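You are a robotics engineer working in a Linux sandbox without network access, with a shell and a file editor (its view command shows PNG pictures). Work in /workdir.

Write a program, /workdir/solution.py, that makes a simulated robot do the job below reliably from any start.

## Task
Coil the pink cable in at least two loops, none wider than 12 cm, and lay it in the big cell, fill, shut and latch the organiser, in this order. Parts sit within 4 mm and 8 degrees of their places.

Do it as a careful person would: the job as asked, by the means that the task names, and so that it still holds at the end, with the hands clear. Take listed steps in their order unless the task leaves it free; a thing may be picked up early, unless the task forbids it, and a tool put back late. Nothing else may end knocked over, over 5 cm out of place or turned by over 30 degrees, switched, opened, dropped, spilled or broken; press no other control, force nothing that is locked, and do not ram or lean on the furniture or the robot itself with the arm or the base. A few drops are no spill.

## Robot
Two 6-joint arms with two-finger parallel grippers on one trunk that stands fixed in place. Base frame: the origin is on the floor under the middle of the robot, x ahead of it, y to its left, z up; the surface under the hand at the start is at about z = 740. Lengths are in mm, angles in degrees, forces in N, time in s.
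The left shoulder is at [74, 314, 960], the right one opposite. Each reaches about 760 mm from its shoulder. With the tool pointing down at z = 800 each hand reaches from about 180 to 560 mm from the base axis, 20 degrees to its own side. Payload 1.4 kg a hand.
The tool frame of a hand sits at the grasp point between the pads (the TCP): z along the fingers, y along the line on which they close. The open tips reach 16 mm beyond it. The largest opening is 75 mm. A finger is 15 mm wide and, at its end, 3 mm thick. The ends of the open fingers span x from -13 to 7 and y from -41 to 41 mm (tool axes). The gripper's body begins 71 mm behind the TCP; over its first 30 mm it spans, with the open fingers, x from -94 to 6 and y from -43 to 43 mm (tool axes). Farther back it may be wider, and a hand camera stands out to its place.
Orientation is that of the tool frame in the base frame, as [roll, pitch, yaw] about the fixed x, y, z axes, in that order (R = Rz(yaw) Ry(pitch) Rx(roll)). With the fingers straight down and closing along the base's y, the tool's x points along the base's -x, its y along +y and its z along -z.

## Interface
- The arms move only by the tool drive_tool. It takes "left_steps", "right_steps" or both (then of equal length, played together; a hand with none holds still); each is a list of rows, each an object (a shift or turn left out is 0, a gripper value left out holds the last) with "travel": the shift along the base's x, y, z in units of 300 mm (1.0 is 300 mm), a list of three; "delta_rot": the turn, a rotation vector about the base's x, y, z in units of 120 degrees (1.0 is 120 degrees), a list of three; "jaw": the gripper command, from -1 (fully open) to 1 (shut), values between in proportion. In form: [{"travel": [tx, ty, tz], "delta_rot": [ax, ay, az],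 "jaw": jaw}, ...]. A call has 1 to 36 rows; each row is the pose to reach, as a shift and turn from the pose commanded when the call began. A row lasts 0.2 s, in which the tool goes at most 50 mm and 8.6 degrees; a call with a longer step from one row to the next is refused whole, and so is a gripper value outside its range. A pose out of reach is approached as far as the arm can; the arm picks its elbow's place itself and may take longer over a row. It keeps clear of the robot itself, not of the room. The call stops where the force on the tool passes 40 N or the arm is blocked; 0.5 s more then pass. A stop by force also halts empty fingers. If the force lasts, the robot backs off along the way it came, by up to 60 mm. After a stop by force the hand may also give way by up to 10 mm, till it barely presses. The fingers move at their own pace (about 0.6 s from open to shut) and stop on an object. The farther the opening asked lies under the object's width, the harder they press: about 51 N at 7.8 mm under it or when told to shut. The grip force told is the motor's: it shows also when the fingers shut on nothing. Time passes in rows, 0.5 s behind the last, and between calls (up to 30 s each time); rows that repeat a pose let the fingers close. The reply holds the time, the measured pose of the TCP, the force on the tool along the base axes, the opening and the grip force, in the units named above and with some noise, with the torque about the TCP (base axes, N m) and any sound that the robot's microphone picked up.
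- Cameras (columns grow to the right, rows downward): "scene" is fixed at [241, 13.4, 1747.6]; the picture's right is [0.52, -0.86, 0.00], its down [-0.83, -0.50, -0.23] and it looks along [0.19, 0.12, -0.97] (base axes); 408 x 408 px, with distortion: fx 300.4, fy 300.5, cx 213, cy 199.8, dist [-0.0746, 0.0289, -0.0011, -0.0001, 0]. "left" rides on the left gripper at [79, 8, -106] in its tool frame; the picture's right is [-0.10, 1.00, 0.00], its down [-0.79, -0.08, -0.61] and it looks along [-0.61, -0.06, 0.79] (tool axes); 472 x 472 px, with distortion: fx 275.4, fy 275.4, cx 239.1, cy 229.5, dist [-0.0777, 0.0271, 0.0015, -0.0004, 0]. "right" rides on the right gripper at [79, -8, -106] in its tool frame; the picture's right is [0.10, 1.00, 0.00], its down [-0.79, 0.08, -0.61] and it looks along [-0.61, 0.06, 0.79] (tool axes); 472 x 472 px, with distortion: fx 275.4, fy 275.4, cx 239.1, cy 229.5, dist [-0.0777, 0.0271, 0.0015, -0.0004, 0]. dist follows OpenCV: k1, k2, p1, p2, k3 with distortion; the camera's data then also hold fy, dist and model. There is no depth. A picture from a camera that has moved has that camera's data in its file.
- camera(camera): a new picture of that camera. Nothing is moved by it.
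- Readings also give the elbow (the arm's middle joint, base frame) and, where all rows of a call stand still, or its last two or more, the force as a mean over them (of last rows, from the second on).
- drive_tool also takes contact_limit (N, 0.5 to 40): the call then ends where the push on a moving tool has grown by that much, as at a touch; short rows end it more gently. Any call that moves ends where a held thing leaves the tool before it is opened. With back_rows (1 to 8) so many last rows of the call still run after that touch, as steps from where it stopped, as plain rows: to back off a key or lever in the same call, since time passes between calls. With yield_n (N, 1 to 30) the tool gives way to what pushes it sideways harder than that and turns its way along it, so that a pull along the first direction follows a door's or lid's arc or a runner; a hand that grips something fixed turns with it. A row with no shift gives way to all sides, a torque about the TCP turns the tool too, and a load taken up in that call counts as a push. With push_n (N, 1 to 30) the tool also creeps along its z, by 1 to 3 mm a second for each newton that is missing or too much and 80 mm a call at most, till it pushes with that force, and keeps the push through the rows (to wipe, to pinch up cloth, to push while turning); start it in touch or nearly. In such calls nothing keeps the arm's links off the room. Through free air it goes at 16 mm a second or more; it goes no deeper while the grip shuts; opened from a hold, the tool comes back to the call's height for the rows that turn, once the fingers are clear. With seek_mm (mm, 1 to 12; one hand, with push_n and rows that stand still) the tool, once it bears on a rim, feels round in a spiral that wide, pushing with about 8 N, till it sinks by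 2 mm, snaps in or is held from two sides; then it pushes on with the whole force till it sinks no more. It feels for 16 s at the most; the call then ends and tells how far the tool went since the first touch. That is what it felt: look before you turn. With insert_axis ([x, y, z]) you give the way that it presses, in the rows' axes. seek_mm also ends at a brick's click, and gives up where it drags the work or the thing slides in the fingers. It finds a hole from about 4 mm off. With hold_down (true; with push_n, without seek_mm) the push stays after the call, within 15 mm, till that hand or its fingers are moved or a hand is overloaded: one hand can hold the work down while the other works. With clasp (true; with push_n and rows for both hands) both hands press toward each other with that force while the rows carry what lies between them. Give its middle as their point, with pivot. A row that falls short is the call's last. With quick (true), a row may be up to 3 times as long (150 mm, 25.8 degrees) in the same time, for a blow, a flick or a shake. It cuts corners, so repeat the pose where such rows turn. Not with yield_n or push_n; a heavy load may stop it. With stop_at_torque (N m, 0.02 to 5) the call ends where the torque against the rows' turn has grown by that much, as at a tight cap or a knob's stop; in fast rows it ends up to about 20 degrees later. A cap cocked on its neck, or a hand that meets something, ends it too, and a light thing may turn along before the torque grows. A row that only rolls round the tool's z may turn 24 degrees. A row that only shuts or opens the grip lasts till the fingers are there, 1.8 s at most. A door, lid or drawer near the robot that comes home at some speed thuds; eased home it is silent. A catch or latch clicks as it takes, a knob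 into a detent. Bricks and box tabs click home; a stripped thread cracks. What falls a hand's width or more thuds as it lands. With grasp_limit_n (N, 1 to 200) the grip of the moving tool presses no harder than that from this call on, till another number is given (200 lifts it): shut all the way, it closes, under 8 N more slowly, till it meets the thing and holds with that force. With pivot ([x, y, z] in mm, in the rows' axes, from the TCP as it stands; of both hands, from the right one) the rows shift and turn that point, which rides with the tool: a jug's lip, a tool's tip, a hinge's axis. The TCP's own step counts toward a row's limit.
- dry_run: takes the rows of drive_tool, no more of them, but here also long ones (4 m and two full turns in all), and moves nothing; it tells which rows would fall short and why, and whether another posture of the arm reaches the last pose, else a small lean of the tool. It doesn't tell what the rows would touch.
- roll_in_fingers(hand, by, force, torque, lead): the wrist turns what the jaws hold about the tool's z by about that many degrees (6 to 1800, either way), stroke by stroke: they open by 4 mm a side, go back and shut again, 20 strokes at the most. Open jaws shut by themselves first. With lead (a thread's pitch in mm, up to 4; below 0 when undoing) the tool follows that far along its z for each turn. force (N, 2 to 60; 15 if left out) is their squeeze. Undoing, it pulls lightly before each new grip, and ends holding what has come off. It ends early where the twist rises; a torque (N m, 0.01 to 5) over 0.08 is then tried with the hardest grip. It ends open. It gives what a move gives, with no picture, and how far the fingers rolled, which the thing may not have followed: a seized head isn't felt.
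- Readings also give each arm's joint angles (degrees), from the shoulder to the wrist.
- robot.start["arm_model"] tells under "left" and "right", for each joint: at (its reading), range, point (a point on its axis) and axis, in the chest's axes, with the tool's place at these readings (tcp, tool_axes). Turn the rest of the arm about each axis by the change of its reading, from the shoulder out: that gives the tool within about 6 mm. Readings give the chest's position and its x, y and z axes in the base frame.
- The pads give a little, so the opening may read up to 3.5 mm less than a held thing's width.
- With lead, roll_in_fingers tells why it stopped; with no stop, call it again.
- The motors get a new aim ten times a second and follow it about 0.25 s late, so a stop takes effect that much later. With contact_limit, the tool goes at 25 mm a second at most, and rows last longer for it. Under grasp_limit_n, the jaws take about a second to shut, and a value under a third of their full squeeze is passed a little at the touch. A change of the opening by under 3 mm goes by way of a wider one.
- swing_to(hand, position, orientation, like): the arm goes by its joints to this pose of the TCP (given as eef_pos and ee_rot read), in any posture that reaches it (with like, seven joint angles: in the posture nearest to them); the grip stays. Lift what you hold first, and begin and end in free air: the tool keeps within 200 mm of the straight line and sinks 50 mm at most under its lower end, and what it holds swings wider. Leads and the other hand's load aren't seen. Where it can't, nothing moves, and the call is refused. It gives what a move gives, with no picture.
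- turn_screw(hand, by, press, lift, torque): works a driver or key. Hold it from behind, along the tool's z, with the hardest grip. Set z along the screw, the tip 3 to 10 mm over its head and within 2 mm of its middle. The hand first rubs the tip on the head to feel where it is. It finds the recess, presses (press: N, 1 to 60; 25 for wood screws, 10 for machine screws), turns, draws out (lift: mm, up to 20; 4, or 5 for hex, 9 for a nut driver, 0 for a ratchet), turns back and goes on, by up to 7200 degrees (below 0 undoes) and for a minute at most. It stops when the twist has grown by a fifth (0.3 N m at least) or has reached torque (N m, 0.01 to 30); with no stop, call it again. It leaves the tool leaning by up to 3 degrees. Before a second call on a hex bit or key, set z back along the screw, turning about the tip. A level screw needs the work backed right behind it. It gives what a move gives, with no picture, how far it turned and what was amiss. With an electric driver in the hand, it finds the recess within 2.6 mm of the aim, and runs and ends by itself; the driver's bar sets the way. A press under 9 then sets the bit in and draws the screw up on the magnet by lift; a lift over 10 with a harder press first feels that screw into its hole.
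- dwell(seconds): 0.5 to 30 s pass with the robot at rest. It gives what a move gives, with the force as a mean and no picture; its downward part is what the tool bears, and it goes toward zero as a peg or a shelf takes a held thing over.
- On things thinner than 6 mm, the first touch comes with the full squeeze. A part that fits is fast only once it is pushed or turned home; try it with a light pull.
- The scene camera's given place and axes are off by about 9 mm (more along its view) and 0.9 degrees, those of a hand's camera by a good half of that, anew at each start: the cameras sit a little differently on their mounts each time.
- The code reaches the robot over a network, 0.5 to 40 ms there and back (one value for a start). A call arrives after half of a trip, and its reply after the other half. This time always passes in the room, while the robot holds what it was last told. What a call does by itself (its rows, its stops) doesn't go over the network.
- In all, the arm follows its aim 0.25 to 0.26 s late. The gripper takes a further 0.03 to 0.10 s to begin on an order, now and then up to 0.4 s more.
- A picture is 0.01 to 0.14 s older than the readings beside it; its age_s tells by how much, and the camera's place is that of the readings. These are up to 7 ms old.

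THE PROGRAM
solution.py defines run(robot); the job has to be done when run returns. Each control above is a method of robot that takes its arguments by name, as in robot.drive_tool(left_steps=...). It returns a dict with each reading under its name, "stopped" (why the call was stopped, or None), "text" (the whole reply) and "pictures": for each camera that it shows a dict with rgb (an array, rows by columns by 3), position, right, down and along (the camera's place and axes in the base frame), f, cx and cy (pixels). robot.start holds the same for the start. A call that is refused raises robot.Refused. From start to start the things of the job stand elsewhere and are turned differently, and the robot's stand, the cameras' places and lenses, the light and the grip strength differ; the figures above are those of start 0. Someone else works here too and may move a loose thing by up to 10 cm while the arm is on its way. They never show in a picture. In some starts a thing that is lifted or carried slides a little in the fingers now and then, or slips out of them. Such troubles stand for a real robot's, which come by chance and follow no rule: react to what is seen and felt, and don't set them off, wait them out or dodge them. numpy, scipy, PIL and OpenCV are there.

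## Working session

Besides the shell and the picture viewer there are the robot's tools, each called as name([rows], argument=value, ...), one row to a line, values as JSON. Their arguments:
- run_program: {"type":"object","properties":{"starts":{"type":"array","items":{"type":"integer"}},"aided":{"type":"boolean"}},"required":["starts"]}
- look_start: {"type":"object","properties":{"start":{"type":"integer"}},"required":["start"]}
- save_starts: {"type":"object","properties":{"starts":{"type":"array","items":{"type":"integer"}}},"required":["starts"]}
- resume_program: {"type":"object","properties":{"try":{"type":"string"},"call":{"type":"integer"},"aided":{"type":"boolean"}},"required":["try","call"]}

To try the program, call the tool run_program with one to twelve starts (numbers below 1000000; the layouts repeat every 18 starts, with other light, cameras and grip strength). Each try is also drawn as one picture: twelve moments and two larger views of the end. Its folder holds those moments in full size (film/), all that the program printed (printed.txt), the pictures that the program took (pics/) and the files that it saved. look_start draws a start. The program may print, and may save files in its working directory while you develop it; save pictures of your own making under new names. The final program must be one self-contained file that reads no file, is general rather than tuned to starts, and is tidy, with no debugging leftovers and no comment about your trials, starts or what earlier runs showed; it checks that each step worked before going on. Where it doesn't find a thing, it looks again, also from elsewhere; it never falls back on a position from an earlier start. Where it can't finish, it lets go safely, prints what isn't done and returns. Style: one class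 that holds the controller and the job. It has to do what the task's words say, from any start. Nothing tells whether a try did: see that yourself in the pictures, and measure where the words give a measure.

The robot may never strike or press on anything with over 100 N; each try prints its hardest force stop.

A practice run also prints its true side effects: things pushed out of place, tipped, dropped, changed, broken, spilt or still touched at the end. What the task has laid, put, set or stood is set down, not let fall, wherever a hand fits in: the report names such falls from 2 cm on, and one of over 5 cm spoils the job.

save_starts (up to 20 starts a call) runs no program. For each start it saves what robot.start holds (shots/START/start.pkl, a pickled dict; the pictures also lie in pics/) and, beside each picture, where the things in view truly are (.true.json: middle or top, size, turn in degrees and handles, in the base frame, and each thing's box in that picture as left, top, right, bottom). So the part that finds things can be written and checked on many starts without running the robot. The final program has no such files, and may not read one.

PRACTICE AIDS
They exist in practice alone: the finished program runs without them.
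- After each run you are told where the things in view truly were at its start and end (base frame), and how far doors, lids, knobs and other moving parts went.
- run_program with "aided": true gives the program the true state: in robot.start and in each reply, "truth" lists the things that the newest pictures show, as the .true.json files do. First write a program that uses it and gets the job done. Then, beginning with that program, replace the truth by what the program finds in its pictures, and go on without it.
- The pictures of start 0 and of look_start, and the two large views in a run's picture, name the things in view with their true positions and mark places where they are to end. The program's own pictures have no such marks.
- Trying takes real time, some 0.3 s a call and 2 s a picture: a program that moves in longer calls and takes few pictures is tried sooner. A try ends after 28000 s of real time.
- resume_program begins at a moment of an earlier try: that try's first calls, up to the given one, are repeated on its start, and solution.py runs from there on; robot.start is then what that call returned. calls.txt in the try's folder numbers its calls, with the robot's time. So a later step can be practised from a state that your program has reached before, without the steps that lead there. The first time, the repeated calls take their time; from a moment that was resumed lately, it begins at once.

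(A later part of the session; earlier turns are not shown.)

```bash
cd /workdir; sed -n 1,420p dev/job.py
```

```text
"""Coil the pink cable, pack the cable organiser, shut it and latch it."""
from itertools import product

import cv2
import numpy as np
from scipy import ndimage as ndi
from scipy.spatial.transform import Rotation

HANDS = ('left', 'right')
SIDE = {'left': 1, 'right': -1}
OTHER = {'left': 'right', 'right': 'left'}
JOINTS = [0, 1, 3, 4, 5, 6]         # the joints that move, among the seven readings
TABLE = 740.0
RIM = 767.0                         # top of the organiser's walls
TIP = 16.0                          # the fingertips reach this far beyond the TCP
CAMERA = np.array([79.0, 0.0, -106.0])
HINGE = 66.0                        # behind the middle of the big cell
LID_OPEN = 188.4
PAD = np.array([0.0, 0.0, 13.0])    # where the fingertips pinch, in the tool frame
CABLE = 885.0
ELBOW_BENT = 34.0                   # the least bend of the elbow that keeps the arm from being stretched
MAP_CENTRE, MAP_HALF = np.array([400.0, -180.0]), np.array([280, 460])
OUTLINE = np.array([[90, 7, -126], [90, -7, -126], [-88, 46, -72], [-88, -46, -72], [-3, 51, -56], [-3, -51, -56],
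                    [0, 22, 5], [0, -22, 5], [-57, 27, -173], [-57, -27, -173], [-100, 0, -165]], float)
BALLS = np.array([[-3, 0, 8, 12], [-12, 0, -15, 20], [-25, 0, -42, 30], [-15, 22, -86, 25], [-15, -22, -86, 25],
                  [-70, 22, -86, 25], [-70, -22, -86, 25], [-44, 0, -135, 42], [-44, 0, -190, 45], [-95, 0, -165, 35],
                  [-44, 0, -250, 45], [85, 0, -118, 28], [40, 0, -115, 20]], float)
FINGER = np.array([[7, 39, 16], [7, 55, -40], [7, 60, -60], [-60, 38, -60], [-9, 38, 14]], float)
LEANS = np.array([lean for lean in product(range(-48, 49, 8), repeat=2) if np.hypot(*lean) < 52])
MIDDLE = 418.0
WHITE_PLUG = np.array([-3.5, 11.3, 752.0])      # where the white cable is gripped, from its middle
HOLES = np.array([14.5, 11.5, 758.0])           # between the two holes in that plug's shell
LATCHES = {'left': 89.0, 'right': -23.0}        # how far left of the big cell each hand's latch sits
SMALL_CELL = np.array([100.5, -31.5, 0.0])      # the empty one, as (left, back) from the big cell
PITCH = -12                         # how the left hand leans as it takes the middle of the cable
PLUG_WIDTH = {1: 11.0, -1: 16.5}    # of the half that is laid round to the left, and of the other
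KINKS = ((40, 138), (102, 121), (164, 121))     # how far behind a plug the cable is bent, and how far the hand turns
HOLD = 136.0                        # how far behind the plug the cable is held to be laid
LOBES = {1: dict(drop=-77, aside=-15, anchor=(55, 25, 45), yaw=4, hold=((53, 32), (52, 20), (30, 18)),
                 path=[(21, -61, 222, 309), (78, -25, 168, 458), (39, -33, 97, 459), (-53, -57, 106, 509), (-2, -40, 30, 457), (-11, 6, 10, 506)]),
         -1: dict(drop=-85, aside=28, anchor=(8, 28, 45), yaw=32, hold=((54, 39), (52, 20), (28, 15)),
                  path=[(24, -25, 231, 297), (5, -19, 167, 412), (-7, -59, 79, 396), (-67, 22, 70, 406), (-62, 17, 82, 439), (-20, 1, 10, 424)])}


def turn(axis, degrees):
    """Rotation matrix about 'x', 'y', 'z' or a unit vector."""
    axis = np.eye(3)['xyz'.index(axis)] if isinstance(axis, str) else np.asarray(axis, float)
    x, y, z = axis
    cross = np.array([[0, -z, y], [z, 0, -x], [-y, x, 0]])
    angle = np.radians(degrees)
    return np.eye(3) + np.sin(angle) * cross + (1 - np.cos(angle)) * cross @ cross


def spin(vector):
    """Rotation matrix of a rotation vector in degrees."""
    return Rotation.from_rotvec(vector, degrees=True).as_matrix()


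def twist(matrix):
    """Rotation vector, in degrees, of a rotation matrix."""
    return Rotation.from_matrix(matrix).as_rotvec(degrees=True)


def facing(yaw, lean=0.0, roll=0.0):
    """Tool axes with the fingers down, the camera behind them as seen along yaw, and the tips leaning ahead."""
    return turn('z', yaw) @ turn('y', -lean) @ turn('x', roll) @ np.diag([-1.0, 1.0, -1.0])


def heading(degrees):
    return np.array([np.cos(np.radians(degrees)), np.sin(np.radians(degrees))])


def bearing(vector):
    return np.degrees(np.arctan2(vector[1], vector[0]))


def wrap(degrees):
    return (degrees + 180.0) % 360.0 - 180.0


def lid_point(along, depth, angle=LID_OPEN):
    """(back, height) of a point of the lid, `along` from the hinge and `depth` outside its rim."""
    c, s = heading(angle)
    return HINGE - along * c + depth * s, RIM + along * s + depth * c


def frame(right, left, near, far):
    """The four sides of a rectangle that runs from right to left, and between two (back, height) points."""
    near, far = np.array(near, float), np.array(far, float)
    trim = 4 * (far - near) / np.linalg.norm(far - near)
    return [((right + 4, *near), (left - 4, *near)), ((right + 4, *far), (left - 4, *far)),
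            ((right, *(near + trim)), (right, *(far - trim))), ((left, *(near + trim)), (left, *(far - trim)))]


def lid_lines(angle):
    """Bright lines of the lid: its rim, and the ridge on its top."""
    return np.array(frame(-67, 133.2, lid_point(2.2, 0.9, angle), lid_point(127.4, 0.9, angle))
                    + frame(-54.9, 121.6, lid_point(12.5, 7, angle), lid_point(116.5, 7, angle)))


def organiser_lines():
    """Bright lines of the open organiser as (left, back, height) from the middle of the big cell."""
    lines = frame(-67, 133.5, (-63, RIM), (63, RIM))
    lines += [((66.9, -61, 766.2), (66.9, 61, 766.2)), ((69, 0, 766.2), (131.5, 0, 766.2))]
    lines += frame(-54.9, 121.6, (-50.6, 741.2), (50.6, 741.2))
    return np.vstack([lines, lid_lines(LID_OPEN)])


def bundle_pattern():
    """Points on and round the strapped white cable, as (left, back, height) from its middle, and how bright each is."""
    left, back = np.mgrid[-32:33, -32:33].reshape(2, -1) * 1.0
    radius = np.hypot(left, back)
    shade, height = np.select([radius < 17, radius < 26.5], [0.15, 0.65], 0.3), np.where(radius < 28, 750.0, 747.0)
    for right_end, left_end, front, rear, top, bright in ((-4, 4, -26, -17, 752, 0.0), (-13, 7, 2, 18, 758.5, 1.0),
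                                                          (8, 19, 4, 15, 758, 0.25), (-22, -13, 8, 11, 757, 0.9),
                                                          (-7, 8, -18, -8, 758, 1.0), (-13, -8, -17, -9, 757, 0.25),
                                                          (8, 18, -15, -12, 757, 0.9)):
        inside = (left >= right_end) & (left <= left_end) & (back >= front) & (back <= rear)
        shade[inside], height[inside] = bright, top
    return np.c_[left - 1, back + 1, height][radius < 32], shade[radius < 32]


BUNDLE, BUNDLE_SHADE = bundle_pattern()
LINES = organiser_lines()
RIM_LINES, BODY_LINES = 6, 10       # how many of the lines belong to the rim, and to the body


class Job:
    """The controller of the two arms and the job that they do."""

    class Failed(Exception):
        """A step could not be finished."""

    def __init__(self, robot):
        self.robot = robot
        self.reply = robot.start
        chest = np.array(robot.start['chest position'], float)
        self.arm = {}
        for hand in HANDS:
            model = robot.start['arm_model'][hand]
            axes = np.array(model['axis'], float)[JOINTS]
            self.arm[hand] = dict(
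                at=np.array(model['at'], float)[JOINTS], range=np.array(model['range'], float)[JOINTS],
                points=np.array(model['point'], float)[JOINTS] + chest,
                axes=axes / np.linalg.norm(axes, axis=1)[:, None], tcp=np.array(model['tcp'], float) + chest,
                tool=Rotation.from_matrix(np.array(model['tool_axes'], float).T).as_matrix())
        self.error = {hand: np.zeros(12) for hand in HANDS}     # joint offsets; camera shift and turn on its mount
        self.command, self.target, self.aims = {}, {}, {}       # where each hand was sent: as read, truly, as joints
        for hand in HANDS:
            self.resume(hand)
        self.level = {hand: 0.0 for hand in HANDS}              # how much higher than reckoned the tips touch
        self.clicks = 0                                         # how many moves were heard to make a click
        self.lift = 0.0                                         # how much higher than it is the organiser last looked
        self.kinks = {1: [], -1: []}                            # where each half of the pink cable has been bent
        self.hooks = {}                                         # how a half's end was laid down, as points from its plug on
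        self.ends = {}                                          # where the plug of each half is thought to be
        self.box = None                                         # x, y of the big cell and the heading of its back

    # ---------------------------------------------------------------- kinematics

    def chain(self, hand, angles):
        """Tool pose at these joint angles, with a point on each joint's axis and that axis."""
        arm = self.arm[hand]
        rot, shift, points, axes = np.eye(3), np.zeros(3), [], []
        for point, axis, change in zip(arm['points'], arm['axes'], angles - arm['at']):
            points.append(rot @ point + shift)
            axes.append(rot @ axis)
            step = turn(axis, change)
            shift = rot @ (point - step @ point) + shift
            rot = rot @ step
        return rot @ arm['tcp'] + shift, rot @ arm['tool'], np.array(points), np.array(axes)

    def solve(self, hand, pos, rot, margin=2.0, seed=None, loose=False):
        """Joint readings that truly put the tool at this pose, or None; if loose, as near to the pose as they get."""
        arm, offset, lever = self.arm[hand], self.error[hand][:6], 60 if loose else 150
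        low, high = np.maximum(arm['range'][:, 0] + margin, [-180, -180, ELBOW_BENT, -180, 0, -180]), arm['range'][:, 1] - margin
        if seed is None:
            base = bearing(pos[:2] - arm['points'][0, :2]) * arm['axes'][0, 2]
            wrist = wrap(bearing(-rot[:2, 0]) - base * arm['axes'][0, 2]) * np.sign(arm['axes'][5, 2])
            seed = [base, 25, 95, 55, 90, wrist]
        angles = np.clip(seed, low, high)
        for _ in range(30):
            p, r, points, axes = self.chain(hand, angles + offset)
            miss = np.r_[pos - p, np.radians(twist(rot @ r.T)) * lever]
            size = np.linalg.norm(miss)
            if size < 0.1:
                return angles
            jac = np.vstack([np.cross(axes, p - points).T, axes.T * lever])
            pull = jac.T @ miss
            jac[:, (angles <= low) & (pull < 0) | (angles >= high) & (pull > 0)] = 0
            step = np.linalg.solve(jac.T @ jac + (400 if loose else 25) * np.eye(6), jac.T @ miss * min(1, 100 / size))
            angles = np.clip(angles + np.degrees(step), low, high)
        return angles if loose else None

    def reachable(self, hand, pos, rot, margin=4.0):
        """Whether the arm reaches this pose with the hand clear of the robot's platform and of the other hand."""
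        if self.platform_gap(pos, rot) < -8 or self.hand_gap(pos, rot, *self.pose(OTHER[hand])) < 10:
            return False
        angles = self.solve(hand, np.asarray(pos, float), rot, margin)
        if angles is None:
            return False
        read = self.chain(hand, angles)[:2]
        return self.platform_gap(*read) > 4 and self.hand_gap(*read, *self.reading(OTHER[hand])) > 18

    @staticmethod
    def platform_gap(pos, rot):
        points = pos + OUTLINE @ rot.T
        return np.hypot(np.maximum(points[:, 0] - 143, 0), np.maximum(np.abs(points[:, 2] - 827) - 25, 0)).min() - 34

    @staticmethod
    def hand_gap(pos, rot, other_pos, other_rot):
        ours, theirs = pos + BALLS[:, :3] @ rot.T, other_pos + BALLS[:, :3] @ other_rot.T
        return (np.linalg.norm(ours[:, None] - theirs, axis=2) - BALLS[:, 3:] - BALLS[:, 3]).min()

    def angles(self, hand):
        return np.array(self.reply[hand + '_joint angles'], float)[JOINTS]

    def reading(self, hand):
        return (np.array(self.reply[hand + '_eef_pos'], float),
                Rotation.from_euler('xyz', self.reply[hand + '_ee_rot'], degrees=True).as_matrix())

    def corrected(self, hand, angles, pos, rot):
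        """Where something on the hand truly is that is read at this pose."""
        p0, r0, _, _ = self.chain(hand, angles)
        p1, r1, _, _ = self.chain(hand, angles + self.error[hand][:6])
        fix = r1 @ r0.T
        return p1 + fix @ (pos - p0), fix @ rot

    def pose(self, hand):
        return self.corrected(hand, self.angles(hand), *self.reading(hand))

    def opening(self, hand):
        return self.reply[hand + '_grip_width']

    # ---------------------------------------------------------------- motion

    def swivel(self, hand, angles):
        """How far the first and the last joint together turn a hand about the vertical."""
        signs = np.sign(self.arm[hand]['axes'][:, 2])
        return angles[0] * signs[0] + angles[5] * signs[5]

    def path(self, hand, start, pos, rot, step, angle):
        """Joint readings along the way to a true pose: on a straight line if the arm allows, else by the joints."""
        end = self.solve(hand, pos, rot, 1.5)
        if end is None:
            end = self.solve(hand, pos, rot, 1.5, start, loose=True)
        (p0, r0, _, _), (p1, r1, _, _) = (self.chain(hand, angles + self.error[hand][:6]) for angles in (start, end))
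        total = r1 @ r0.T
        yaw = bearing([total[0, 0] + total[1, 1], total[1, 0] - total[0, 1]])
        wanted = self.swivel(hand, end) - self.swivel(hand, start)
        yaw = wanted + wrap(yaw - wanted)       # the way round that the wrist's range allows
        tilt = twist(turn('z', -yaw) @ total)
        swing = np.hypot(abs(yaw) + abs(tilt[2]), np.linalg.norm(tilt[:2]))
        shares = np.linspace(0, 1, int(max(np.linalg.norm(p1 - p0) / step, swing / angle)) + 2)[1:]
        plain = start + shares[:, None] * (end - start)
        straight = [self.solve(hand, p0 + (p1 - p0) * share, turn('z', yaw * share) @ spin(tilt * share) @ r0, 1.0, seed)
                    for share, seed in zip(shares, plain)]
        return list(plain) if any(angles is None for angles in straight) else straight

    def drive(self, hand, *goals, step=45.0, angle=8.0, jaw=None, hold=0, **options):
        """Take a hand through true poses (position, axes), then hold for some rows; False if it stops or falls short."""
        way, poses = [self.aims[hand]], [self.command[hand]]
        for pos, rot in goals:
            way += self.path(hand, way[-1], np.array(pos, float), rot, step, angle)
        for angles in way[1:]:
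            (p0, r0), (p1, r1, _, _) = poses[-1], self.chain(hand, angles)
            p1[0] += max(0.0, 4 - self.platform_gap(p1, r1))
            swing = twist(r1 @ r0.T)
            count = int(max(np.linalg.norm(p1 - p0) / 49.5, np.linalg.norm(swing) / 8.5)) + 1
            poses += [(p0 + (p1 - p0) * share, spin(swing * share) @ r0) for share in np.arange(1, count + 1) / count]
        self.aims[hand], self.target[hand] = way[-1], self.chain(hand, way[-1] + self.error[hand][:6])[:2]
        poses = poses[1:] + poses[-1:] * hold
        grip = {} if jaw is None else {'jaw': float(np.clip(1 - jaw / 37.5, -1, 1))}
        for part in np.array_split(np.arange(len(poses)), (len(poses) + 21) // 22):
            p0, r0 = self.command[hand]
            rows = [dict(travel=list((poses[k][0] - p0) / 300), delta_rot=list(twist(poses[k][1] @ r0.T) / 120), **grip)
                    for k in part]
            self.reply = self.robot.drive_tool(**{hand + '_steps': rows}, **options)
            self.command[hand] = poses[part[-1]]
            self.clicks += 'click' in self.reply['text']
            self.heard()
            behind = np.linalg.norm(self.reading(hand)[0] - self.command[hand][0])
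            if self.reply['stopped'] or 'out of reach' in self.reply['text'] or behind > 45:
                self.note('short:', round(behind), [l[l.find('row'):] for l in self.reply['text'].split('\n') if 'row' in l])
                self.resume(hand)
                return False
        return True

    def resume(self, hand):
        """Take the place where a hand stands as the one that it was sent to."""
        self.command[hand], self.target[hand], self.aims[hand] = self.reading(hand), self.pose(hand), self.angles(hand)

    def move(self, hand, pos=None, rot=None, **options):
        pos = self.target[hand][0] if pos is None else pos
        rot = self.target[hand][1] if rot is None else rot
        return self.drive(hand, (pos, rot), **options)

    def grip(self, hand, width, hold=0, **options):
        """Open to this width; 0 shuts the fingers with their full squeeze."""
        return self.move(hand, jaw=width, hold=hold, **options)

    def park(self, hand):
        """Take a hand up and out to its own side."""
        pos, home = self.pose(hand)[0], np.array([280, 440 * SIDE[hand], 950])
        if pos[2] < 880:
            self.rise(hand, 890)
        if np.linalg.norm(self.target[hand][0] - home) > 1:
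            self.move(hand, home, facing(10 * SIDE[hand]))

    def rise(self, hand, height):
        """Go straight up to this height."""
        return self.move(hand, np.r_[self.target[hand][0][:2], height])

    def tip(self, hand):
        pos, rot = self.pose(hand)
        return pos + rot @ PAD

    def resting(self, hand, point, rot, width, surface):
        """Place of the TCP with the pads round a point and the lowest corner of the fingers on a surface."""
        low = TIP * -rot[2, 2] + 6 * abs(rot[2, 0]) + width / 2 * abs(rot[2, 1])
        return np.r_[np.asarray(point)[:2] - (rot @ PAD)[:2], surface + low + self.level[hand]]

    def lower(self, hand, pos, firmly):
        """Go down to a place, or onto what is just above it; gives how far above it that is, and the joints' give."""
        self.move(hand, pos + [0, 0, 9], step=20)
        lag, above = np.clip(self.pose(hand)[0] - self.target[hand][0], -8, 8), np.inf
        for deeper in (4, 8, 12, 16, 20)[:5 if firmly else 3]:
            self.move(hand, pos - lag - [0, 0, deeper], step=5, hold=1)
            before, above = above, self.pose(hand)[0][2] - pos[2]
            if before - above < 1.6 if firmly else above + deeper > 2.0:
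                break
        return above, lag

    def pinch(self, hand, point, rot, width, surface=TABLE, firmly=True, gently=False):
        """Set the open fingertips lightly on the surface round a point and shut them; gives the opening."""
        pos = self.resting(hand, point, rot, width, surface)
        self.move(hand, pos + [0, 0, 45], rot, jaw=width)
        above, lag = self.lower(hand, pos, firmly)
        self.level[hand] += np.clip(above, -4, 1) * firmly
        if gently:
            self.move(hand, pos - lag + [0, 0, min(above, 1) - 2], jaw=0, hold=5, grasp_limit_n=5)
        shut = 0 if gently or rot[2, 2] < -0.94 else 1.3        # leaning tips would crush a cable into their corner
        self.move(hand, pos - lag + [0, 0, min(above, 1) - 2 - firmly], jaw=shut, hold=3, grasp_limit_n=200)
        return self.opening(hand)

    # ---------------------------------------------------------------- pictures

    def picture(self, hand):
        """A picture of a hand's camera with the joint readings that go with it."""
        self.reply = {**self.reply, **self.robot.camera(camera=hand)}
        shot = self.reply['pictures'][hand]
        rgb = np.asarray(shot['rgb'], np.float32)
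        view = dict(hand=hand, rgb=rgb, angles=self.angles(hand), tool=self.reading(hand),
                    focal=np.array([shot['f'], shot['fy']]), middle=np.array([shot['cx'], shot['cy']]),
                    dist=np.array(shot['dist'], float), pos=np.array(shot['position'], float),
                    rot=np.array([shot['right'], shot['down'], shot['along']], float).T,
                    pink=3 * (rgb @ np.float32([1, -1.5, 0.5])) / (rgb.sum(2) + 30),
                    bright=np.log(cv2.GaussianBlur(0.6 * rgb[..., 2] + 0.4 * rgb[..., 1], (0, 0), 0.7) + 25))
        pos, rot = self.pose(hand)
        for side in (-1, 1) if self.opening(hand) > 70 else ():
            cv2.fillConvexPoly(view['pink'], np.int32(self.project(view, pos + FINGER * [1, side, 1] @ rot.T)), np.nan)
        return view

    def camera(self, view):
        """True place and axes of the camera that took a view."""
        hand, error = view['hand'], self.error[view['hand']]
        pos, rot = self.corrected(hand, view['angles'], view['pos'], view['rot'])
        tool = self.chain(hand, view['angles'] + error[:6])[1]
        return pos + tool @ error[6:9], spin(tool @ error[9:]) @ rot

    def project(self, view, points, camera=None):
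        """Pixels of points in the base frame; those out of sight land outside the picture."""
        pos, rot = camera or self.camera(view)
        local = (np.asarray(points, float) - pos) @ rot
        x, y = (local[..., k] / np.maximum(local[..., 2], 1e-3) for k in (0, 1))
        r2 = np.minimum(x * x + y * y, 3.0)
        k1, k2, p1, p2, k3 = view['dist']
        radial = 1 + r2 * (k1 + r2 * (k2 + r2 * k3))
        bent = np.stack([x * radial + 2 * p1 * x * y + p2 * (r2 + 2 * x * x),
                         y * radial + 2 * p2 * x * y + p1 * (r2 + 2 * y * y)], -1)
        return np.where((r2 < 3.0)[..., None], bent * view['focal'] + view['middle'], -99.0)

    def overhead(self, view, layer, centre, half, height, yaw=0.0, cell=1.0, fill=0.0):
        """A layer of a view on a level plane: rows run along yaw, columns to the left of it."""
        rows, cols = (np.arange(-(n // cell), n // cell + 1) * cell for n in np.broadcast_to(half, 2))
        flat = centre[:2] + rows[:, None, None] * heading(yaw) + cols[None, :, None] * heading(yaw + 90)
        pixels = self.project(view, np.dstack([flat, height(flat) if callable(height) else np.full(flat.shape[:2], height)])).astype(np.float32)
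        return cv2.remap(layer, pixels[..., 0], pixels[..., 1], cv2.INTER_LINEAR, borderValue=fill)

    def aim(self, hand, point, yaw=0.0, lean=0.0, roll=0.0, height=920.0, tilt=np.eye(3)):
        """A reachable pose, leaning more if need be, whose camera has the point in the clear part of its picture."""
        for extra in (0, 10, 20, 30, 40):
            rot = tilt @ facing(yaw, lean + extra, roll)
            eye, ray = rot @ CAMERA, rot @ np.array([-0.28, 0.0, 0.96])
            pos = np.r_[point[:2] - eye[:2] + ray[:2] * (height + eye[2] - TABLE) / ray[2], height]
            if (pos + rot @ [-130, 0, -130])[0] < 570 and self.reachable(hand, pos, rot):
                return pos, rot
        return None

    def look(self, hand, point, **how):
        """A picture of a place on the table, or None if the hand cannot take it that way."""
        goal = self.aim(hand, np.asarray(point, float), **how)
        if goal is None or not self.move(hand, *goal, jaw=75, hold=1):
            return None
        return self.picture(hand)

    def radial(self, hand, point):
        """Heading from the arm's first axis to a point."""
        return bearing(np.asarray(point)[:2] - self.arm[hand]['points'][0, :2])

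    # ---------------------------------------------------------------- the organiser and the calibration

    def placed(self, points, box=None):
        """Base-frame place of (left, back, height) points of the organiser."""
        box = self.box if box is None else box
        points = np.asarray(points, float)
        flat = box[:2] + points[..., :1] * heading(box[2] + 90) + points[..., 1:2] * heading(box[2])
        return np.concatenate([flat, points[..., 2:] + sum(box[3:])], -1)

    def spot_box(self, view, centre=(330, 20), radius=190, yaws=np.arange(-50, 51, 2.0), lifts=(0,)):
```

run_program(starts=[72,75,77,83], aided=true)

```text
start 72: the program ran to its end; ended at 513 s after 386 calls; force stops 0; side effects: none; picture: runs/072_start72/film.png
truly, at the start (base frame, mm): pink cable middle [443.0, -170.0, 742.0]; big cell top [400.0, 95.0, 742.0], turned -81.0 degrees; guest cable organiser middle [393.0, 128.0, 753.0], turned -81.0 degrees; strapped white cable middle [416.0, 199.0, 752.0], turned -81.0 degrees; strapped white cable middle [454.0, 375.0, 750.0], turned -124.0 degrees; organiser lid middle [524.0, 148.0, 751.0], turned to 188.4 degrees (shut 0.0, open 200.0); wide pink plug middle [600.0, -126.0, 744.0], turned -85.0 degrees; small pink plug middle [605.0, -185.0, 743.0], turned -85.0 degrees
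truly, at the end (base frame, mm): pink cable middle [418.0, 78.0, 748.0]; big cell top [413.0, 83.0, 742.0], turned -75.0 degrees; guest cable organiser middle [403.0, 115.0, 753.0], turned -75.0 degrees; strapped white cable middle [417.0, 188.0, 752.0], turned -75.0 degrees; strapped white cable middle [454.0, 375.0, 750.0], turned -124.0 degrees; small pink plug middle [453.0, 147.0, 747.0], turned 7.0 degrees; wide pink plug middle [441.0, 41.0, 752.0], turned 151.0 degrees; organiser lid middle [530.0, 150.0, 751.0], turned to 188.4 degrees (shut 0.0, open 200.0); right organiser latch middle [616.0, 115.0, 743.0], turned to 88.5 degrees (shut 0.0, open 110.0); leaflet middle [792.0, 130.0, 873.0], turned -85.0 degrees
truly, parts that move: organiser lid turns from 0 (shut) to 200 (open) degrees: 188.4 at the start, 188.4 to 188.4 on the way, 188.4 at the end; left organiser latch turns from 0 (shut) to 110 (open) degrees: 88 at the start, 88 to 88.5 on the way, 88.5 at the end; right organiser latch turns from 0 (shut) to 110 (open) degrees: 88 at the start, 88 to 88.5 on the way, 88.5 at the end

start 75: the program ran to its end; ended at 467 s after 352 calls; force stops 0; side effects: none; picture: runs/072_start75/film.png
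truly, at the start (base frame, mm): pink cable middle [344.0, -246.0, 742.0]; big cell top [265.0, 21.0, 742.0], turned -114.0 degrees; guest cable organiser middle [277.0, 52.0, 753.0], turned -114.0 degrees; strapped white cable middle [335.0, 100.0, 752.0], turned -114.0 degrees; strapped white cable middle [334.0, 297.0, 750.0], turned -69.0 degrees; organiser lid middle [398.0, -2.0, 751.0], turned to 188.4 degrees (shut 0.0, open 200.0); wide pink plug middle [473.0, -145.0, 744.0], turned -63.0 degrees; small pink plug middle [500.0, -199.0, 743.0], turned -63.0 degrees; leaflet middle [677.0, 85.0, 873.0], turned -100.0 degrees
truly, at the end (base frame, mm): pink cable middle [324.0, -28.0, 751.0]; big cell top [319.0, -17.0, 742.0], turned -117.0 degrees; guest cable organiser middle [332.0, 13.0, 753.0], turned -117.0 degrees; strapped white cable middle [392.0, 58.0, 752.0], turned -117.0 degrees; strapped white cable middle [334.0, 297.0, 750.0], turned -69.0 degrees; small pink plug middle [343.0, 29.0, 747.0], turned 9.0 degrees; wide pink plug middle [296.0, -50.0, 747.0], turned 85.0 degrees; organiser lid middle [450.0, -46.0, 751.0], turned to 188.4 degrees (shut 0.0, open 200.0); leaflet middle [677.0, 85.0, 873.0], turned -100.0 degrees
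truly, parts that move: organiser lid turns from 0 (shut) to 200 (open) degrees: 188.4 at the start, 187.3 to 189 on the way, 188.4 at the end; right organiser latch turns from 0 (shut) to 110 (open) degrees: 88 at the start, 88 to 88.9 on the way, 88.9 at the end; left organiser latch turns from 0 (shut) to 110 (open) degrees: 88 at the start, 88 to 88.5 on the way, 88.5 at the end

start 77: the program ran to its end; ended at 450 s after 335 calls; force stops 0; side effects: none; picture: runs/072_start77/film.png
truly, at the start (base frame, mm): pink cable middle [343.0, -236.0, 742.0]; big cell top [258.0, -6.0, 742.0], turned -67.0 degrees; guest cable organiser middle [243.0, 24.0, 753.0], turned -67.0 degrees; strapped white cable middle [248.0, 99.0, 752.0], turned -67.0 degrees; strapped white cable middle [244.0, 220.0, 750.0], turned -149.0 degrees; organiser lid middle [365.0, 75.0, 751.0], turned to 188.4 degrees (shut 0.0, open 200.0); left organiser latch middle [411.0, 155.0, 743.0], turned to 88.0 degrees (shut 0.0, open 110.0); small pink plug middle [509.0, -220.0, 743.0], turned -103.0 degrees; wide pink plug middle [523.0, -162.0, 744.0], turned -103.0 degrees; leaflet middle [679.0, 81.0, 873.0], turned -93.0 degrees
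truly, at the end (base frame, mm): pink cable middle [328.0, -10.0, 748.0]; big cell top [327.0, 0.0, 742.0], turned -67.0 degrees; guest cable organiser middle [312.0, 30.0, 753.0], turned -67.0 degrees; strapped white cable middle [317.0, 103.0, 752.0], turned -68.0 degrees; strapped white cable middle [244.0, 220.0, 750.0], turned -149.0 degrees; wide pink plug middle [295.0, -4.0, 746.0], turned 48.0 degrees; organiser lid middle [434.0, 82.0, 751.0], turned to 188.4 degrees (shut 0.0, open 200.0); small pink plug middle [322.0, -52.0, 746.0], turned -147.0 degrees; leaflet middle [679.0, 81.0, 873.0], turned -93.0 degrees
truly, parts that move: organiser lid turns from 0 (shut) to 200 (open) degrees: 188.4 at the start, 186.9 to 188.4 on the way, 188.4 at the end; left organiser latch turns from 0 (shut) to 110 (open) degrees: 88 at the start, 88 to 88.5 on the way, 88.5 at the end; right organiser latch turns from 0 (shut) to 110 (open) degrees: 88 at the start, 88 to 88.4 on the way, 88.4 at the end

start 83: the program ran to its end; ended at 465 s after 381 calls; force stops 0; side effects: guest lead is still touched; picture: runs/072_start83/film.png
truly, at the start (base frame, mm): pink cable middle [318.0, -271.0, 742.0]; big cell top [419.0, -26.0, 742.0], turned -69.0 degrees; guest cable organiser middle [405.0, 4.0, 753.0], turned -69.0 degrees; strapped white cable middle [413.0, 79.0, 752.0], turned -69.0 degrees; strapped white cable middle [382.0, 204.0, 750.0], turned -165.0 degrees; wide pink plug middle [417.0, -241.0, 744.0], turned -120.0 degrees; organiser lid middle [529.0, 51.0, 751.0], turned to 188.4 degrees (shut 0.0, open 200.0); small pink plug middle [387.0, -293.0, 743.0], turned -120.0 degrees; leaflet middle [721.0, -126.0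, 873.0], turned -91.0 degrees
truly, at the end (base frame, mm): pink cable middle [441.0, -107.0, 758.0]; big cell top [409.0, -28.0, 742.0], turned -69.0 degrees; guest cable organiser middle [396.0, 2.0, 753.0], turned -69.0 degrees; strapped white cable middle [404.0, 77.0, 752.0], turned -69.0 degrees; small pink plug middle [446.0, 17.0, 748.0], turned -13.0 degrees; organiser lid middle [519.0, 49.0, 751.0], turned to 188.4 degrees (shut 0.0, open 200.0); wide pink plug middle [445.0, -308.0, 744.0], turned 180.0 degrees; leaflet middle [721.0, -126.0, 873.0], turned -91.0 degrees
truly, parts that move: organiser lid turns from 0 (shut) to 200 (open) degrees: 188.4 at the start, 188.4 to 189.4 on the way, 188.4 at the end; right organiser latch turns from 0 (shut) to 110 (open) degrees: 88 at the start, 88 to 88.6 on the way, 88.6 at the end; left organiser latch turns from 0 (shut) to 110 (open) degrees: 88 at the start, 88 to 88.5 on the way, 88.5 at the end
EXC
```

```bash
cd /workdir; sed -n 600,1010p dev/job.py
```

```text
    # ---------------------------------------------------------------- the pink cable

    def pink_map(self, view, centre, half, height=TABLE + 3):
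        """How pink the table is round a place, one cell a millimetre; not a number where the view misses it."""
        return self.overhead(view, view['pink'], np.asarray(centre, float), half, height, fill=np.nan)

    def plugs(self, view, centre, half, height=TABLE + 5, thinnest=3.7):
        """The pink plugs in a view, widest first, as (middle of the body, heading that it points to, width)."""
        top = self.pink_map(view, centre, half, height)
        mask = np.nan_to_num(top) > max(0.3, 0.55 * np.percentile(top[top > 0.3], 90) if np.any(top > 0.3) else 1)
        depth = ndi.distance_transform_edt(mask)
        labels, count = ndi.label(ndi.gaussian_filter(depth, 1.0) > thinnest)
        cells, found = np.argwhere(mask), []
        for label in range(1, count + 1):
            middle = np.average(np.argwhere(labels == label), 0, depth[labels == label] ** 2)
            offsets = cells - middle
            reach = np.linalg.norm(offsets, axis=1)
            rays = middle + np.arange(9, 23)[:, None, None] * heading(np.arange(0, 360, 6.0)).T
            filled = ndi.uniform_filter1d(ndi.map_coordinates(mask * 1.0, rays.T, order=1).mean(1), 3, mode='wrap')
            course = 6.0 * np.argmax(filled - 0.6 * np.roll(filled, 30))
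            ring = (reach > 15) & (reach < 21)
            neck = offsets[ring & (offsets @ heading(course) > 0.87 * reach)]
            width = 2 * depth[labels == label].max() - 1
            unseen = np.isnan(top[tuple(slice(max(int(c) - 18, 0), int(c) + 19) for c in middle)]).any()
            if len(neck) > 3 and not unseen and width < 24 and (width > 10.4 or ring.sum() < 1.3 * len(neck)):
                found.append((np.asarray(centre)[:2] + middle - half, bearing(-neck.mean(0)), width))
        return sorted(found, key=lambda plug: -plug[2])

    def own_plug(self, view, centre, half, sense, height=TABLE + 5, thin=True):
        """The plug of one half of the cable in a view, told by its width and by where it was last; or None."""
        def doubt(plug, side):
            packed = side != sense and self.in_cell(self.ends[side]) > 0 and self.in_cell(plug[0]) < -25
            return (min(np.linalg.norm(plug[0] - self.ends[side]), 150) / 55 + abs(min(PLUG_WIDTH[side] - plug[2], 3.5)) / 2.5
                    + 3 * packed)
        for thinnest, reach in ((3.7, np.inf), (2.6, 90 if thin else 45)) if view else ():      # on its edge a plug looks thin
            own = [plug for plug in self.plugs(view, centre, half, height, thinnest)
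                   if doubt(plug, sense) < doubt(plug, -sense) and np.linalg.norm(plug[0] - self.ends[sense]) < reach]
            if own:
                plug = min(own, key=lambda plug: doubt(plug, sense))
                self.note('own', sense, np.round(plug[0] - self.box[:2]), round(plug[2], 1), round(doubt(plug, sense), 1), round(doubt(plug, -sense), 1))
                self.ends[sense] = plug[0]
                return plug
        return None

    def find_plug(self, sense, looks=9):
        """The plug of one half of the cable, looked for first where it was last; or None."""
        places = [self.ends[sense] + place for place in ([0, 0], [70, -30], [-50, -60], [0, 0])]
        places += [self.box[:2] + place for place in ([70, -300], [170, -200], [0, -380], [170, -380], [60, -50])]
        for k, place in enumerate(places[:looks]):
            view = self.look('right', place, yaw=0.6 * self.radial('right', place) + 35 * (k == 3), lean=10, height=950)
            plug = self.own_plug(view, place, 240, sense, thin=k > 2)
            if plug:
                return plug
        return None

    def cable_map(self, views):
        """Pink map of the right half of the table from several views, and the plugs that they show."""
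        top, plugs = 0.0, []
        for place, view in views:
            top = np.fmax(top, self.pink_map(view, MAP_CENTRE, MAP_HALF, self.draped))
            plugs += [plug + (np.linalg.norm(plug[0] - place),) for plug in self.plugs(view, place, 200)]
        kept = []
        for plug in sorted(plugs, key=lambda plug: plug[3]):
            if all(np.linalg.norm(plug[0] - other[0]) > 18 for other in kept):
                kept.append(plug[:3])
        return top, sorted(kept, key=lambda plug: -plug[2])

    @staticmethod
    def trace(top, cell, course, length, corners=None):
        """Cells, 4 mm apart, of the pinkest smooth line from a cell of a map, and how pink each is; it may have corners."""
        score = ndi.gaussian_filter(np.clip(np.nan_to_num(top, nan=0.35), 0, 0.7), 1.0)
        swings = np.arange(-21, 22, 3.5)
        cells, courses, totals, steps = np.array([cell], float), np.array([course], float), np.zeros(1), []
        for along in np.arange(4, length, 4):
            stiff = corners is not None and np.abs(np.array(corners) - along).min() > 15
            courses = (courses[:, None] + swings).ravel()
            cells = np.repeat(cells, len(swings), 0) + 4 * heading(courses).T
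            pink = ndi.map_coordinates(score, cells.T, order=1)
            totals = (totals[:, None] - (0.003 if stiff else 0.0005) * swings ** 2).ravel() + pink - 0.8 * (pink < 0.15)
            order = np.argsort(-totals)
            bins = np.round(np.c_[cells / 3, courses / 12][order]).astype(int) @ [1 << 24, 1 << 12, 1]
            keep = order[np.sort(np.unique(bins, return_index=True)[1])[:300]]
            cells, courses, totals = cells[keep], courses[keep], totals[keep]
            steps.append((cells, pink[keep], keep // len(swings)))
        best, line = 0, []
        for cells, pink, parents in steps[::-1]:
            line.append([*cells[best], pink[best]])
            best = parents[best]
        return np.array(line)[::-1, :2], np.array(line)[::-1, 2]

    def cable(self):
        """The cable as it lies, as points 4 mm apart from the wide plug on, or None."""
        near, far = 255, np.clip(self.box[0] + 160, 440, 510)
        views, origin = [], MAP_CENTRE - MAP_HALF
        for places in ([(near, -30), (far, -60), (far, -290), (near, -270)], [(near, -470), (far, -470)]):
            for x, y in places:
                place = np.array([x, self.box[1] + y])
                view = self.look('right', place, yaw=0.6 * self.radial('right', place), lean=5, height=950)
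                views += [(place, view)] if view else []
            if len(views) <= 4 and not (views and self.relocate(views[0][1])):
                self.view_box('right')
            top, plugs = self.cable_map(views)
            for point, pointing, width in plugs:
                cells, pink = self.trace(top, point - 12 * heading(pointing) - origin, pointing + 180, CABLE)
                line = cells + origin
                lost = (pink < 0.25) & (line[:, 0] > 205)
                ends = [other for other in plugs if other[0] is not point and np.linalg.norm(other[0] - line[-1]) < 45]
                self.note('cable', np.round(point), round(pointing), round(width), lost.sum(), len(ends))
                whole = lost.sum() < 12 and ends
                if whole or width > 14 and lost[:130].sum() < 8 and (len(views) > 4 or pink[:130].min() > 0.2):
                    area = np.sum(line[:, 0] * np.roll(line[:, 1], -1) - line[:, 1] * np.roll(line[:, 0], -1)) / 2
                    line = line[::-1] if whole and ends[0][2] - width - area / 1e4 > 0 else line
                    small = [plug[0] for plug in plugs if np.linalg.norm(plug[0] - line[0]) > 25] or [line[-1]]
                    self.ends = {-1: line[0], 1: min(small, key=lambda end: np.linalg.norm(end - line[-1]))}
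                    self.plot(top, line - origin)
                    return line
        self.plot(top, np.zeros((0, 2)))
        return None

    def local(self, points):
        """How far places lie behind and to the left of the middle of the big cell."""
        return tuple((np.asarray(points)[..., :2] - self.box[:2]) @ heading(self.box[2] + k) for k in (0, 90))

    def off_box(self, points):
        """How far places lie outside the open organiser, seen from above."""
        back, left = self.local(points)
        return np.hypot(np.maximum(np.abs(back - 68) - 138, 0), np.maximum(np.abs(left - 33.5) - 102, 0))

    def in_cell(self, points):
        """How far places lie inside the walls of the big cell."""
        back, left = self.local(points)
        return np.minimum(61 - np.abs(back), 65 - np.abs(left))

    def draped(self, points):
        """The likely height of cable that lies over these places."""
        return np.interp(self.off_box(points), (10, 110), (RIM + 3, TABLE + 3))

    def relief(self, points):
        """Height of the table and the open organiser under these places, its walls taken thick."""
        back, left = self.local(points)
        lid = RIM - 0.146 * (back - HINGE)
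        return np.select([self.in_cell(points) > 4, (np.abs(back) < 70) & (np.abs(left - 33.5) < 107),
                          (np.abs(back - 130) < 55) & (np.abs(left - 33.5) < 94), self.off_box(points) < 6],
                         [TABLE + 2, RIM, lid - 6, lid], TABLE)

    def clears_box(self, pos, rot, width):
        """Whether the fingers, open this wide, keep off the organiser."""
        edge = np.vstack([np.linspace([x0, side * (width / 2 + 3), TIP], [x1, side * (width / 2 + 14), -71], 12)
                          for x0, x1 in ((-9, -94), (7, 7)) for side in (-1, 1)] + [np.linspace([0, -width / 2, TIP], [0, width / 2, TIP], 7)])
        points = pos + edge @ rot.T
        return np.all(points[:, 2] > np.where(self.relief(points) > TABLE + 2, self.relief(points) - 3, 0))

    def strand_grip(self, hand, line, indices, leans, flips=(0,), asides=(0, -15, 15)):
        """The first of these points of the cable that a hand can pinch cleanly, with its heading, the yaw and the lean."""
        for k in indices:
            others = np.delete(line, slice(max(k - 9, 0), k + 10), 0)
            around = self.relief(line[k] + 14 * heading(np.arange(0, 360, 45)).T)
            on_wall = self.relief(line[k]) == RIM or self.relief(line[k]) > TABLE + 2 and np.ptp(around) > 5
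            if np.linalg.norm(others - line[k], axis=1).min() < 22 or on_wall:
                continue
            surface = RIM - 8 if self.in_cell(line[k]) > 0 else self.relief(line[k])
            course = bearing(line[k - 3] - line[k + 3])
            for aside, lean, flip in product(asides, leans, flips):
                rot = facing(course + flip + aside, lean)
                pos = self.resting(hand, line[k], rot, 28, surface)
                if self.clears_box(pos, rot, 28) and all(self.reachable(hand, pos + shift, rot, 6) for shift in ([-8, 0, -8], [0, 0, 50])):
                    return k, course, course + flip + aside, lean
        return None

    def locate_strand(self, point, course, hands, thick):
        """Place in space of the strand or plug near a point, from a view on either side of it, or None."""
        across = np.r_[heading(course + 90), 0]
        for side, hand, aside in product((0, 12, -12, 24, -24), hands, (0, 35, -35, -70, 70)):
            goals = [self.aim(hand, point, yaw=self.radial(hand, point) + aside, height=885,
                              tilt=turn(np.r_[heading(course), 0], side + tilt)) for tilt in (-15, 15)]
            if all(goals) and abs(np.subtract(*(pos + rot @ CAMERA for pos, rot in goals)) @ across) > 95:
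                break
        else:
            self.note('no stereo')
            return None
        views = []
        for goal in goals:
            self.move(hand, *goal, jaw=75, hold=1)
            views.append(self.picture(hand))
        if hand != hands[0]:
            self.park(hand)
        best = (0.0, None)
        for height, swing in product(np.arange(TABLE + 3, 815, 2.5), np.arange(-20, 21, 4.0)):
            first, second = (self.overhead(view, view['pink'], point, (14 - thick // 3, 22), height, course + swing).clip(0, 0.8)
                             for view in views)
            match = ndi.uniform_filter1d(np.nan_to_num(np.fmin(first, second)).mean(0), thick | 1) - 0.003 * np.abs(np.arange(-22, 23))
            if match.max() > best[0]:
                best = match.max(), np.r_[point + (match.argmax() - 22) * heading(course + swing + 90), height]
        self.note('strand', hand, point, round(course), round(best[0], 2), best[1])
        return best[1] if best[0] > 0.25 else None

    def strand_pose(self, hand, point, rot, width):
        """The lowest place of a hand whose open fingers stand round a point of the cable and clear of the organiser, or None."""
        for depth in (8, 5, 2):
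            pos = self.resting(hand, point, rot, width, max(point[2] - depth, self.relief(point)))
            if self.clears_box(pos - [0, 0, self.level[hand]], rot, width):
                return pos
        return None

    def line_up(self, hand, point, rot, thick):
        """The place of the strand near a point, in a view along the fingers, which its height does not shift sideways."""
        view, across = self.picture(hand), bearing(rot[:2, 1])
        top = self.overhead(view, view['pink'], point, (4, 24), point[2], across - 90).clip(0, 0.8)
        match = ndi.uniform_filter1d(top.mean(0), thick | 1) - 0.012 * np.abs(np.arange(-24, 25))
        self.note('line up', match.argmax() - 24, round(np.nanmax(match), 2))
        return point + np.r_[(np.nan_to_num(match).argmax() - 24) * heading(across), 0] * (np.nanmax(match) > 0.1)

    def pinch_strand(self, hand, point, rot, thick=3):
        """Pinch the cable at a point in space, on the table or off it; False if there is no room or more is caught."""
        width = 24 + thick
        pos = self.strand_pose(hand, point, rot, width)
        if pos is None or not self.approach(hand, pos, rot, jaw=width, hold=1):
            pos = None
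        elif thick < 14:
            point = self.line_up(hand, point, rot, thick)
            pos = self.strand_pose(hand, point, rot, width)
        if pos is None:
            self.note('no room', point)
            return False
        floor = float(self.relief(point))
        if point[2] < floor + 9:
            self.pinch(hand, point, rot, width, floor, firmly=floor < RIM)
        else:
            self.move(hand, pos + [0, 0, 25], rot, step=25)
            lag = np.clip(self.pose(hand)[0] - self.target[hand][0], -8, 8)
            self.move(hand, pos - lag, step=15, hold=1)
            self.move(hand, jaw=0 if rot[2, 2] < -0.94 else 1.3, hold=3)
        if self.opening(hand) > thick + 3:
            self.note('caught', self.opening(hand))
            self.let_go(hand)
            return False
        return True

    def holds(self, hand):
        """Whether the pink cable is seen to leave a hand's shut fingertips."""
        view = self.picture(hand)
        pos, rot = self.pose(hand)
        x, y = np.round(self.project(view, pos + rot @ [10, 0, 13])).astype(int)
        width = 2 * ndi.distance_transform_edt(view['pink'][y - 20:y + 21, x - 20:x + 21] > 0.3)[8:-8, 8:-8]
        self.note('holds', hand, round(width.max(), 1), np.sum(width > 6.5), self.opening(hand), self.reply[hand + '_grip_force'])
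        return np.sum(width > 6.5) > 12 or 0.6 < self.opening(hand) < 6 and self.reply[hand + '_grip_force'] > 4

    def approach(self, hand, pos, rot, **options):
        """Go to a place above a pose, clear of all that lies on the table."""
        for up in (100, 80, 65, 50):
            if self.reachable(hand, pos + [0, 0, up], rot, 1):
                break
        return self.move(hand, pos + [0, 0, up], rot, **options)

    def bow(self, along):
        """Place and heading on the curve that the cable should lie in, this far from the cell toward the wide plug."""
        steps = np.linspace(0, along, 40)
        courses = np.clip(45 - np.degrees(steps / 105), -90, 100)
        return self.box[:2] + heading(courses).mean(1) * along, courses[-1]

    def take_middle(self):
        """Draw the cable across the big cell and pinch its middle; gives how far that is from the wide plug."""
        wanted = int(MIDDLE / 4)
        near = sorted(range(wanted - 70, wanted + 25), key=lambda k: abs(k - wanted))
        misses, fetches = 2, 0
        for attempt in range(12):
            line = self.cable()
            if line is None:
                continue
            grip = final = None
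            if misses < 2:
                self.park('right')
                grip = final = self.strand_grip('left', line, [k for k in near[:9] if self.off_box(line[k]) < 60], (PITCH,))
                grip = grip or self.strand_grip('left', line, near[:40], (0, -12, 12), (0, 180))
                grip = grip or self.strand_grip('left', line, near, (0, -12, 12, 24), (0, 180))
                grip = grip or self.strand_grip('left', line, near[::2], (36, -24), (0, 180))
                self.note('left grip', grip and (4 * (grip[0] - wanted), line[grip[0]] - self.box[:2], np.round(grip[1:])))
            if grip is None:
                misses = 0 if self.fetch(line, ((0, 0), (-70, 40), (-30, 70))[fetches % 3]) else 2
                fetches += 1
                continue
            k, course, yaw, lean = grip
            flat = self.off_box(line[k]) > (110 if final else 45)
            point = np.r_[line[k], TABLE + 4] if flat else self.locate_strand(line[k], course, HANDS, 3)
            held = point is not None and self.pinch_strand('left', point, facing(yaw, lean))
            if held:
                self.rise('left', 820)
                held = self.holds('left')
                if held and final:
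                    return 4.0 * k
                if held:
                    spot, new = self.bow(4 * (wanted - k))
                    turned = self.radial('left', line[k]) + wrap(yaw - self.radial('left', line[k]))
                    self.sweep('left', [(*line[k], 815, turned), (*(spot + 25 * heading(new + 45)), 830, turned + wrap(new - course)),
                                        (*spot, RIM + 14, turned + wrap(new - course))], lean)
                self.let_go('left', 30)
            misses += not held
            self.park('left')
        raise self.Failed('the middle of the pink cable could not be gripped')

    def fetch(self, line, farther):
        """Draw the cable toward the organiser by its wide plug, and lay that down on the right, clear of the small one."""
        cell, spot, pointing = self.box[:2], self.parking(), bearing(line[0] - line[2])
        if np.linalg.norm(self.ends[1] - spot) < 115:
            self.move_plug(1, spot + [-25, -155], -45)
        grip = self.grip_plug((line[0] + 12 * heading(pointing), pointing, PLUG_WIDTH[-1]), 0)
        if grip:
            yaw, lean, _ = grip
            self.sweep('right', [(*self.tip('right')[:2], 830, yaw), (*(cell + [20, -60]), 930, 50), (*(cell + farther + [50, 150]), 980, 60),
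                                 (*(cell + farther + [120, 100]), 930, 10), (spot[0] + 15, cell[1] - 20, 870, -60),
                                 (*spot, 790, -90), (*spot, TABLE + 7, -90)], lean)
            self.let_go('right')
        return bool(grip)

    def parking(self):
        """Where the wide plug lies out of the way."""
        return np.array([min(self.box[0] + 180, 525), self.box[1] - 200])

    def sweep(self, hand, waypoints, pitch=0.0, wish=(0.0, 0.0), **options):
        """Carry the fingertips through (x, y, z, yaw), leaning as needed and turning as far as the wrist goes."""
        waypoints = np.array(waypoints, float)
        dense = [waypoints[0]]
        for a, b in zip(waypoints, waypoints[1:]):
            count = int(max(np.linalg.norm((b - a)[:3]) / 80, abs(b[3] - a[3]) / 24)) + 1
            dense += list(np.linspace(a, b, count + 1)[1:])
        goals, lean, leans = [], np.array(wish, float), []
        for *point, yaw in dense[::-1]:
            radial = self.radial(hand, point)
            for room, choices in ((132, 5), (126, 5), (120, 5), (114, 30), (108, 90), (96, 130)):
                turned = np.clip(yaw, radial - room, radial + room)
                found = self.posture(hand, np.array(point), turned, pitch, 0.7 * lean + 0.3 * np.array(wish), choices)
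                if found:
                    *goal, lean = found
                    goals.append(goal)
                    leans.append((round(turned), *lean))
                    break
            else:
                leans.append((round(yaw), 'none'))
        self.note('sweep', [l for l in leans[::-1] if l[1] == 'none' or np.hypot(*l[1:]) > 42], leans[-1], leans[0])
        return bool(goals) and self.drive(hand, *goals[::-1], **options)

    def posture(self, hand, point, yaw, pitch, wish, choices=60):
        """The pose with the fingertips at a point whose lean is nearest to a wished one, with that lean."""
        for lean in LEANS[np.argsort(np.linalg.norm(LEANS - wish, axis=1))][:choices]:
            rot = spin([-lean[1], lean[0], 0]) @ facing(yaw, pitch)
            if self.reachable(hand, point - rot @ PAD, rot):
                return point - rot @ PAD, rot, lean
        return None

    def settle(self, hand):
        """Make up for the joints' give, so that the hand truly stands where it was sent."""
        pos, rot = self.target[hand]
        self.move(hand, pos + np.clip(pos - self.pose(hand)[0], -12, 12), step=20)

    def sink(self, hand, height):
        """Make up for the joints' give on the way down, so that the fingertips are truly this low."""
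        self.move(hand, self.target[hand][0] + [0, 0, np.clip(height - self.tip(hand)[2], -14, 0)], step=5)

    def anchor(self, yaw, radius, height, roll=42.0):
        """Hold the middle of the cable over the side of the big cell, the left hand leaning out of the way; False if it cannot."""
        options = product((0, 6, 12, 20, 30), (0, 8, 16), (0, -8, -16, 8, -26))
        for back, less, more in sorted(options, key=lambda option: 1.5 * option[0] + option[1] + abs(option[2]) / 2):
            course = yaw - back * np.sign(yaw - 10)
            rot = turn(np.r_[heading(course), 0], less - roll) @ facing(course, PITCH + more)
            pos = np.r_[self.box[:2] + radius * heading(course + 90), TABLE + height] - rot @ PAD
            if self.reachable('left', pos - [8, 0, 0], rot):
                self.move('left', pos, rot, step=25)
                self.settle('left')
                return True
        self.note('no anchor', yaw, radius, height)
        return False

    def plug_stance(self, point, pointing, sense, width=36):
        """Yaw and lean of the right hand on a plug: turned as far against the sense as it goes, else along the plug."""
        radial, point = self.radial('right', point), np.r_[point, TABLE][:3]
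        most = 162 if width <= 30 else 140
        first = radial - sense * most + sense * ((sense * (pointing - radial) + most) % 180) if sense else pointing
        options = product((0, 180) if sense else (0,), range(0, most - 112, 7), (0, 12, -12, 24, -24, 36, 46))
        for flip, aside, lean in sorted(options, key=lambda option: option[0] + 2 * option[1] + abs(option[2])):
            yaw = first + sense * flip - aside * np.sign(first - radial)
            rot = facing(yaw, lean)
            pos = self.strand_pose('right', point, rot, width)
            if (pos is not None and (pos + np.array([[-130, 0, -130], CAMERA]) @ rot.T)[:, 0].max() < max(570, point[0] + 45)
                    and all(self.reachable('right', pos + [0, 0, up], rot) for up in (-8, 50))):
                return yaw, lean, first + sense * flip
        return None

    def grip_plug(self, plug, sense):
        """Grip a plug with the right hand, after a closer look; gives the hand's yaw and lean and the plug's heading."""
        point, _, width = plug
        view = self.look('right', point, yaw=0.6 * self.radial('right', point), height=880)
        near = [seen for seen in (self.plugs(view, point, 110, self.draped(point) + 2 if self.off_box(point) < 12 else TABLE + 5) if view else []) if abs(seen[2] - width) < 3.5]
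        point, pointing, _ = min(near or [plug], key=lambda seen: np.linalg.norm(seen[0] - point))
        raised = self.off_box(point) < 25
        point = self.locate_strand(point, pointing, ['right'], int(width)) if raised else np.r_[point, TABLE + 4]
        stance = point is not None and self.plug_stance(point, pointing, sense, 38)
        self.note('grip', point, round(pointing), stance)
        if not stance or not self.pinch_strand('right', point, facing(*stance[:2]), 14):
            return None
        if self.opening('right') < 5:
            self.let_go('right', 30)
            return None
        return *stance[:2], pointing + stance[0] - stance[2]

    def let_go(self, hand, wider=12):
        self.grip(hand, self.opening(hand) + wider, hold=1)
        pos, rot = self.target[hand]
        self.move(hand, pos - 70 * rot[:, 2] if rot[2, 2] < -0.8 else pos + [0, 0, 70], step=25)

    def move_plug(self, sense, spot, pointing):
        """Lay the plug of one half of the cable down at a place."""
```

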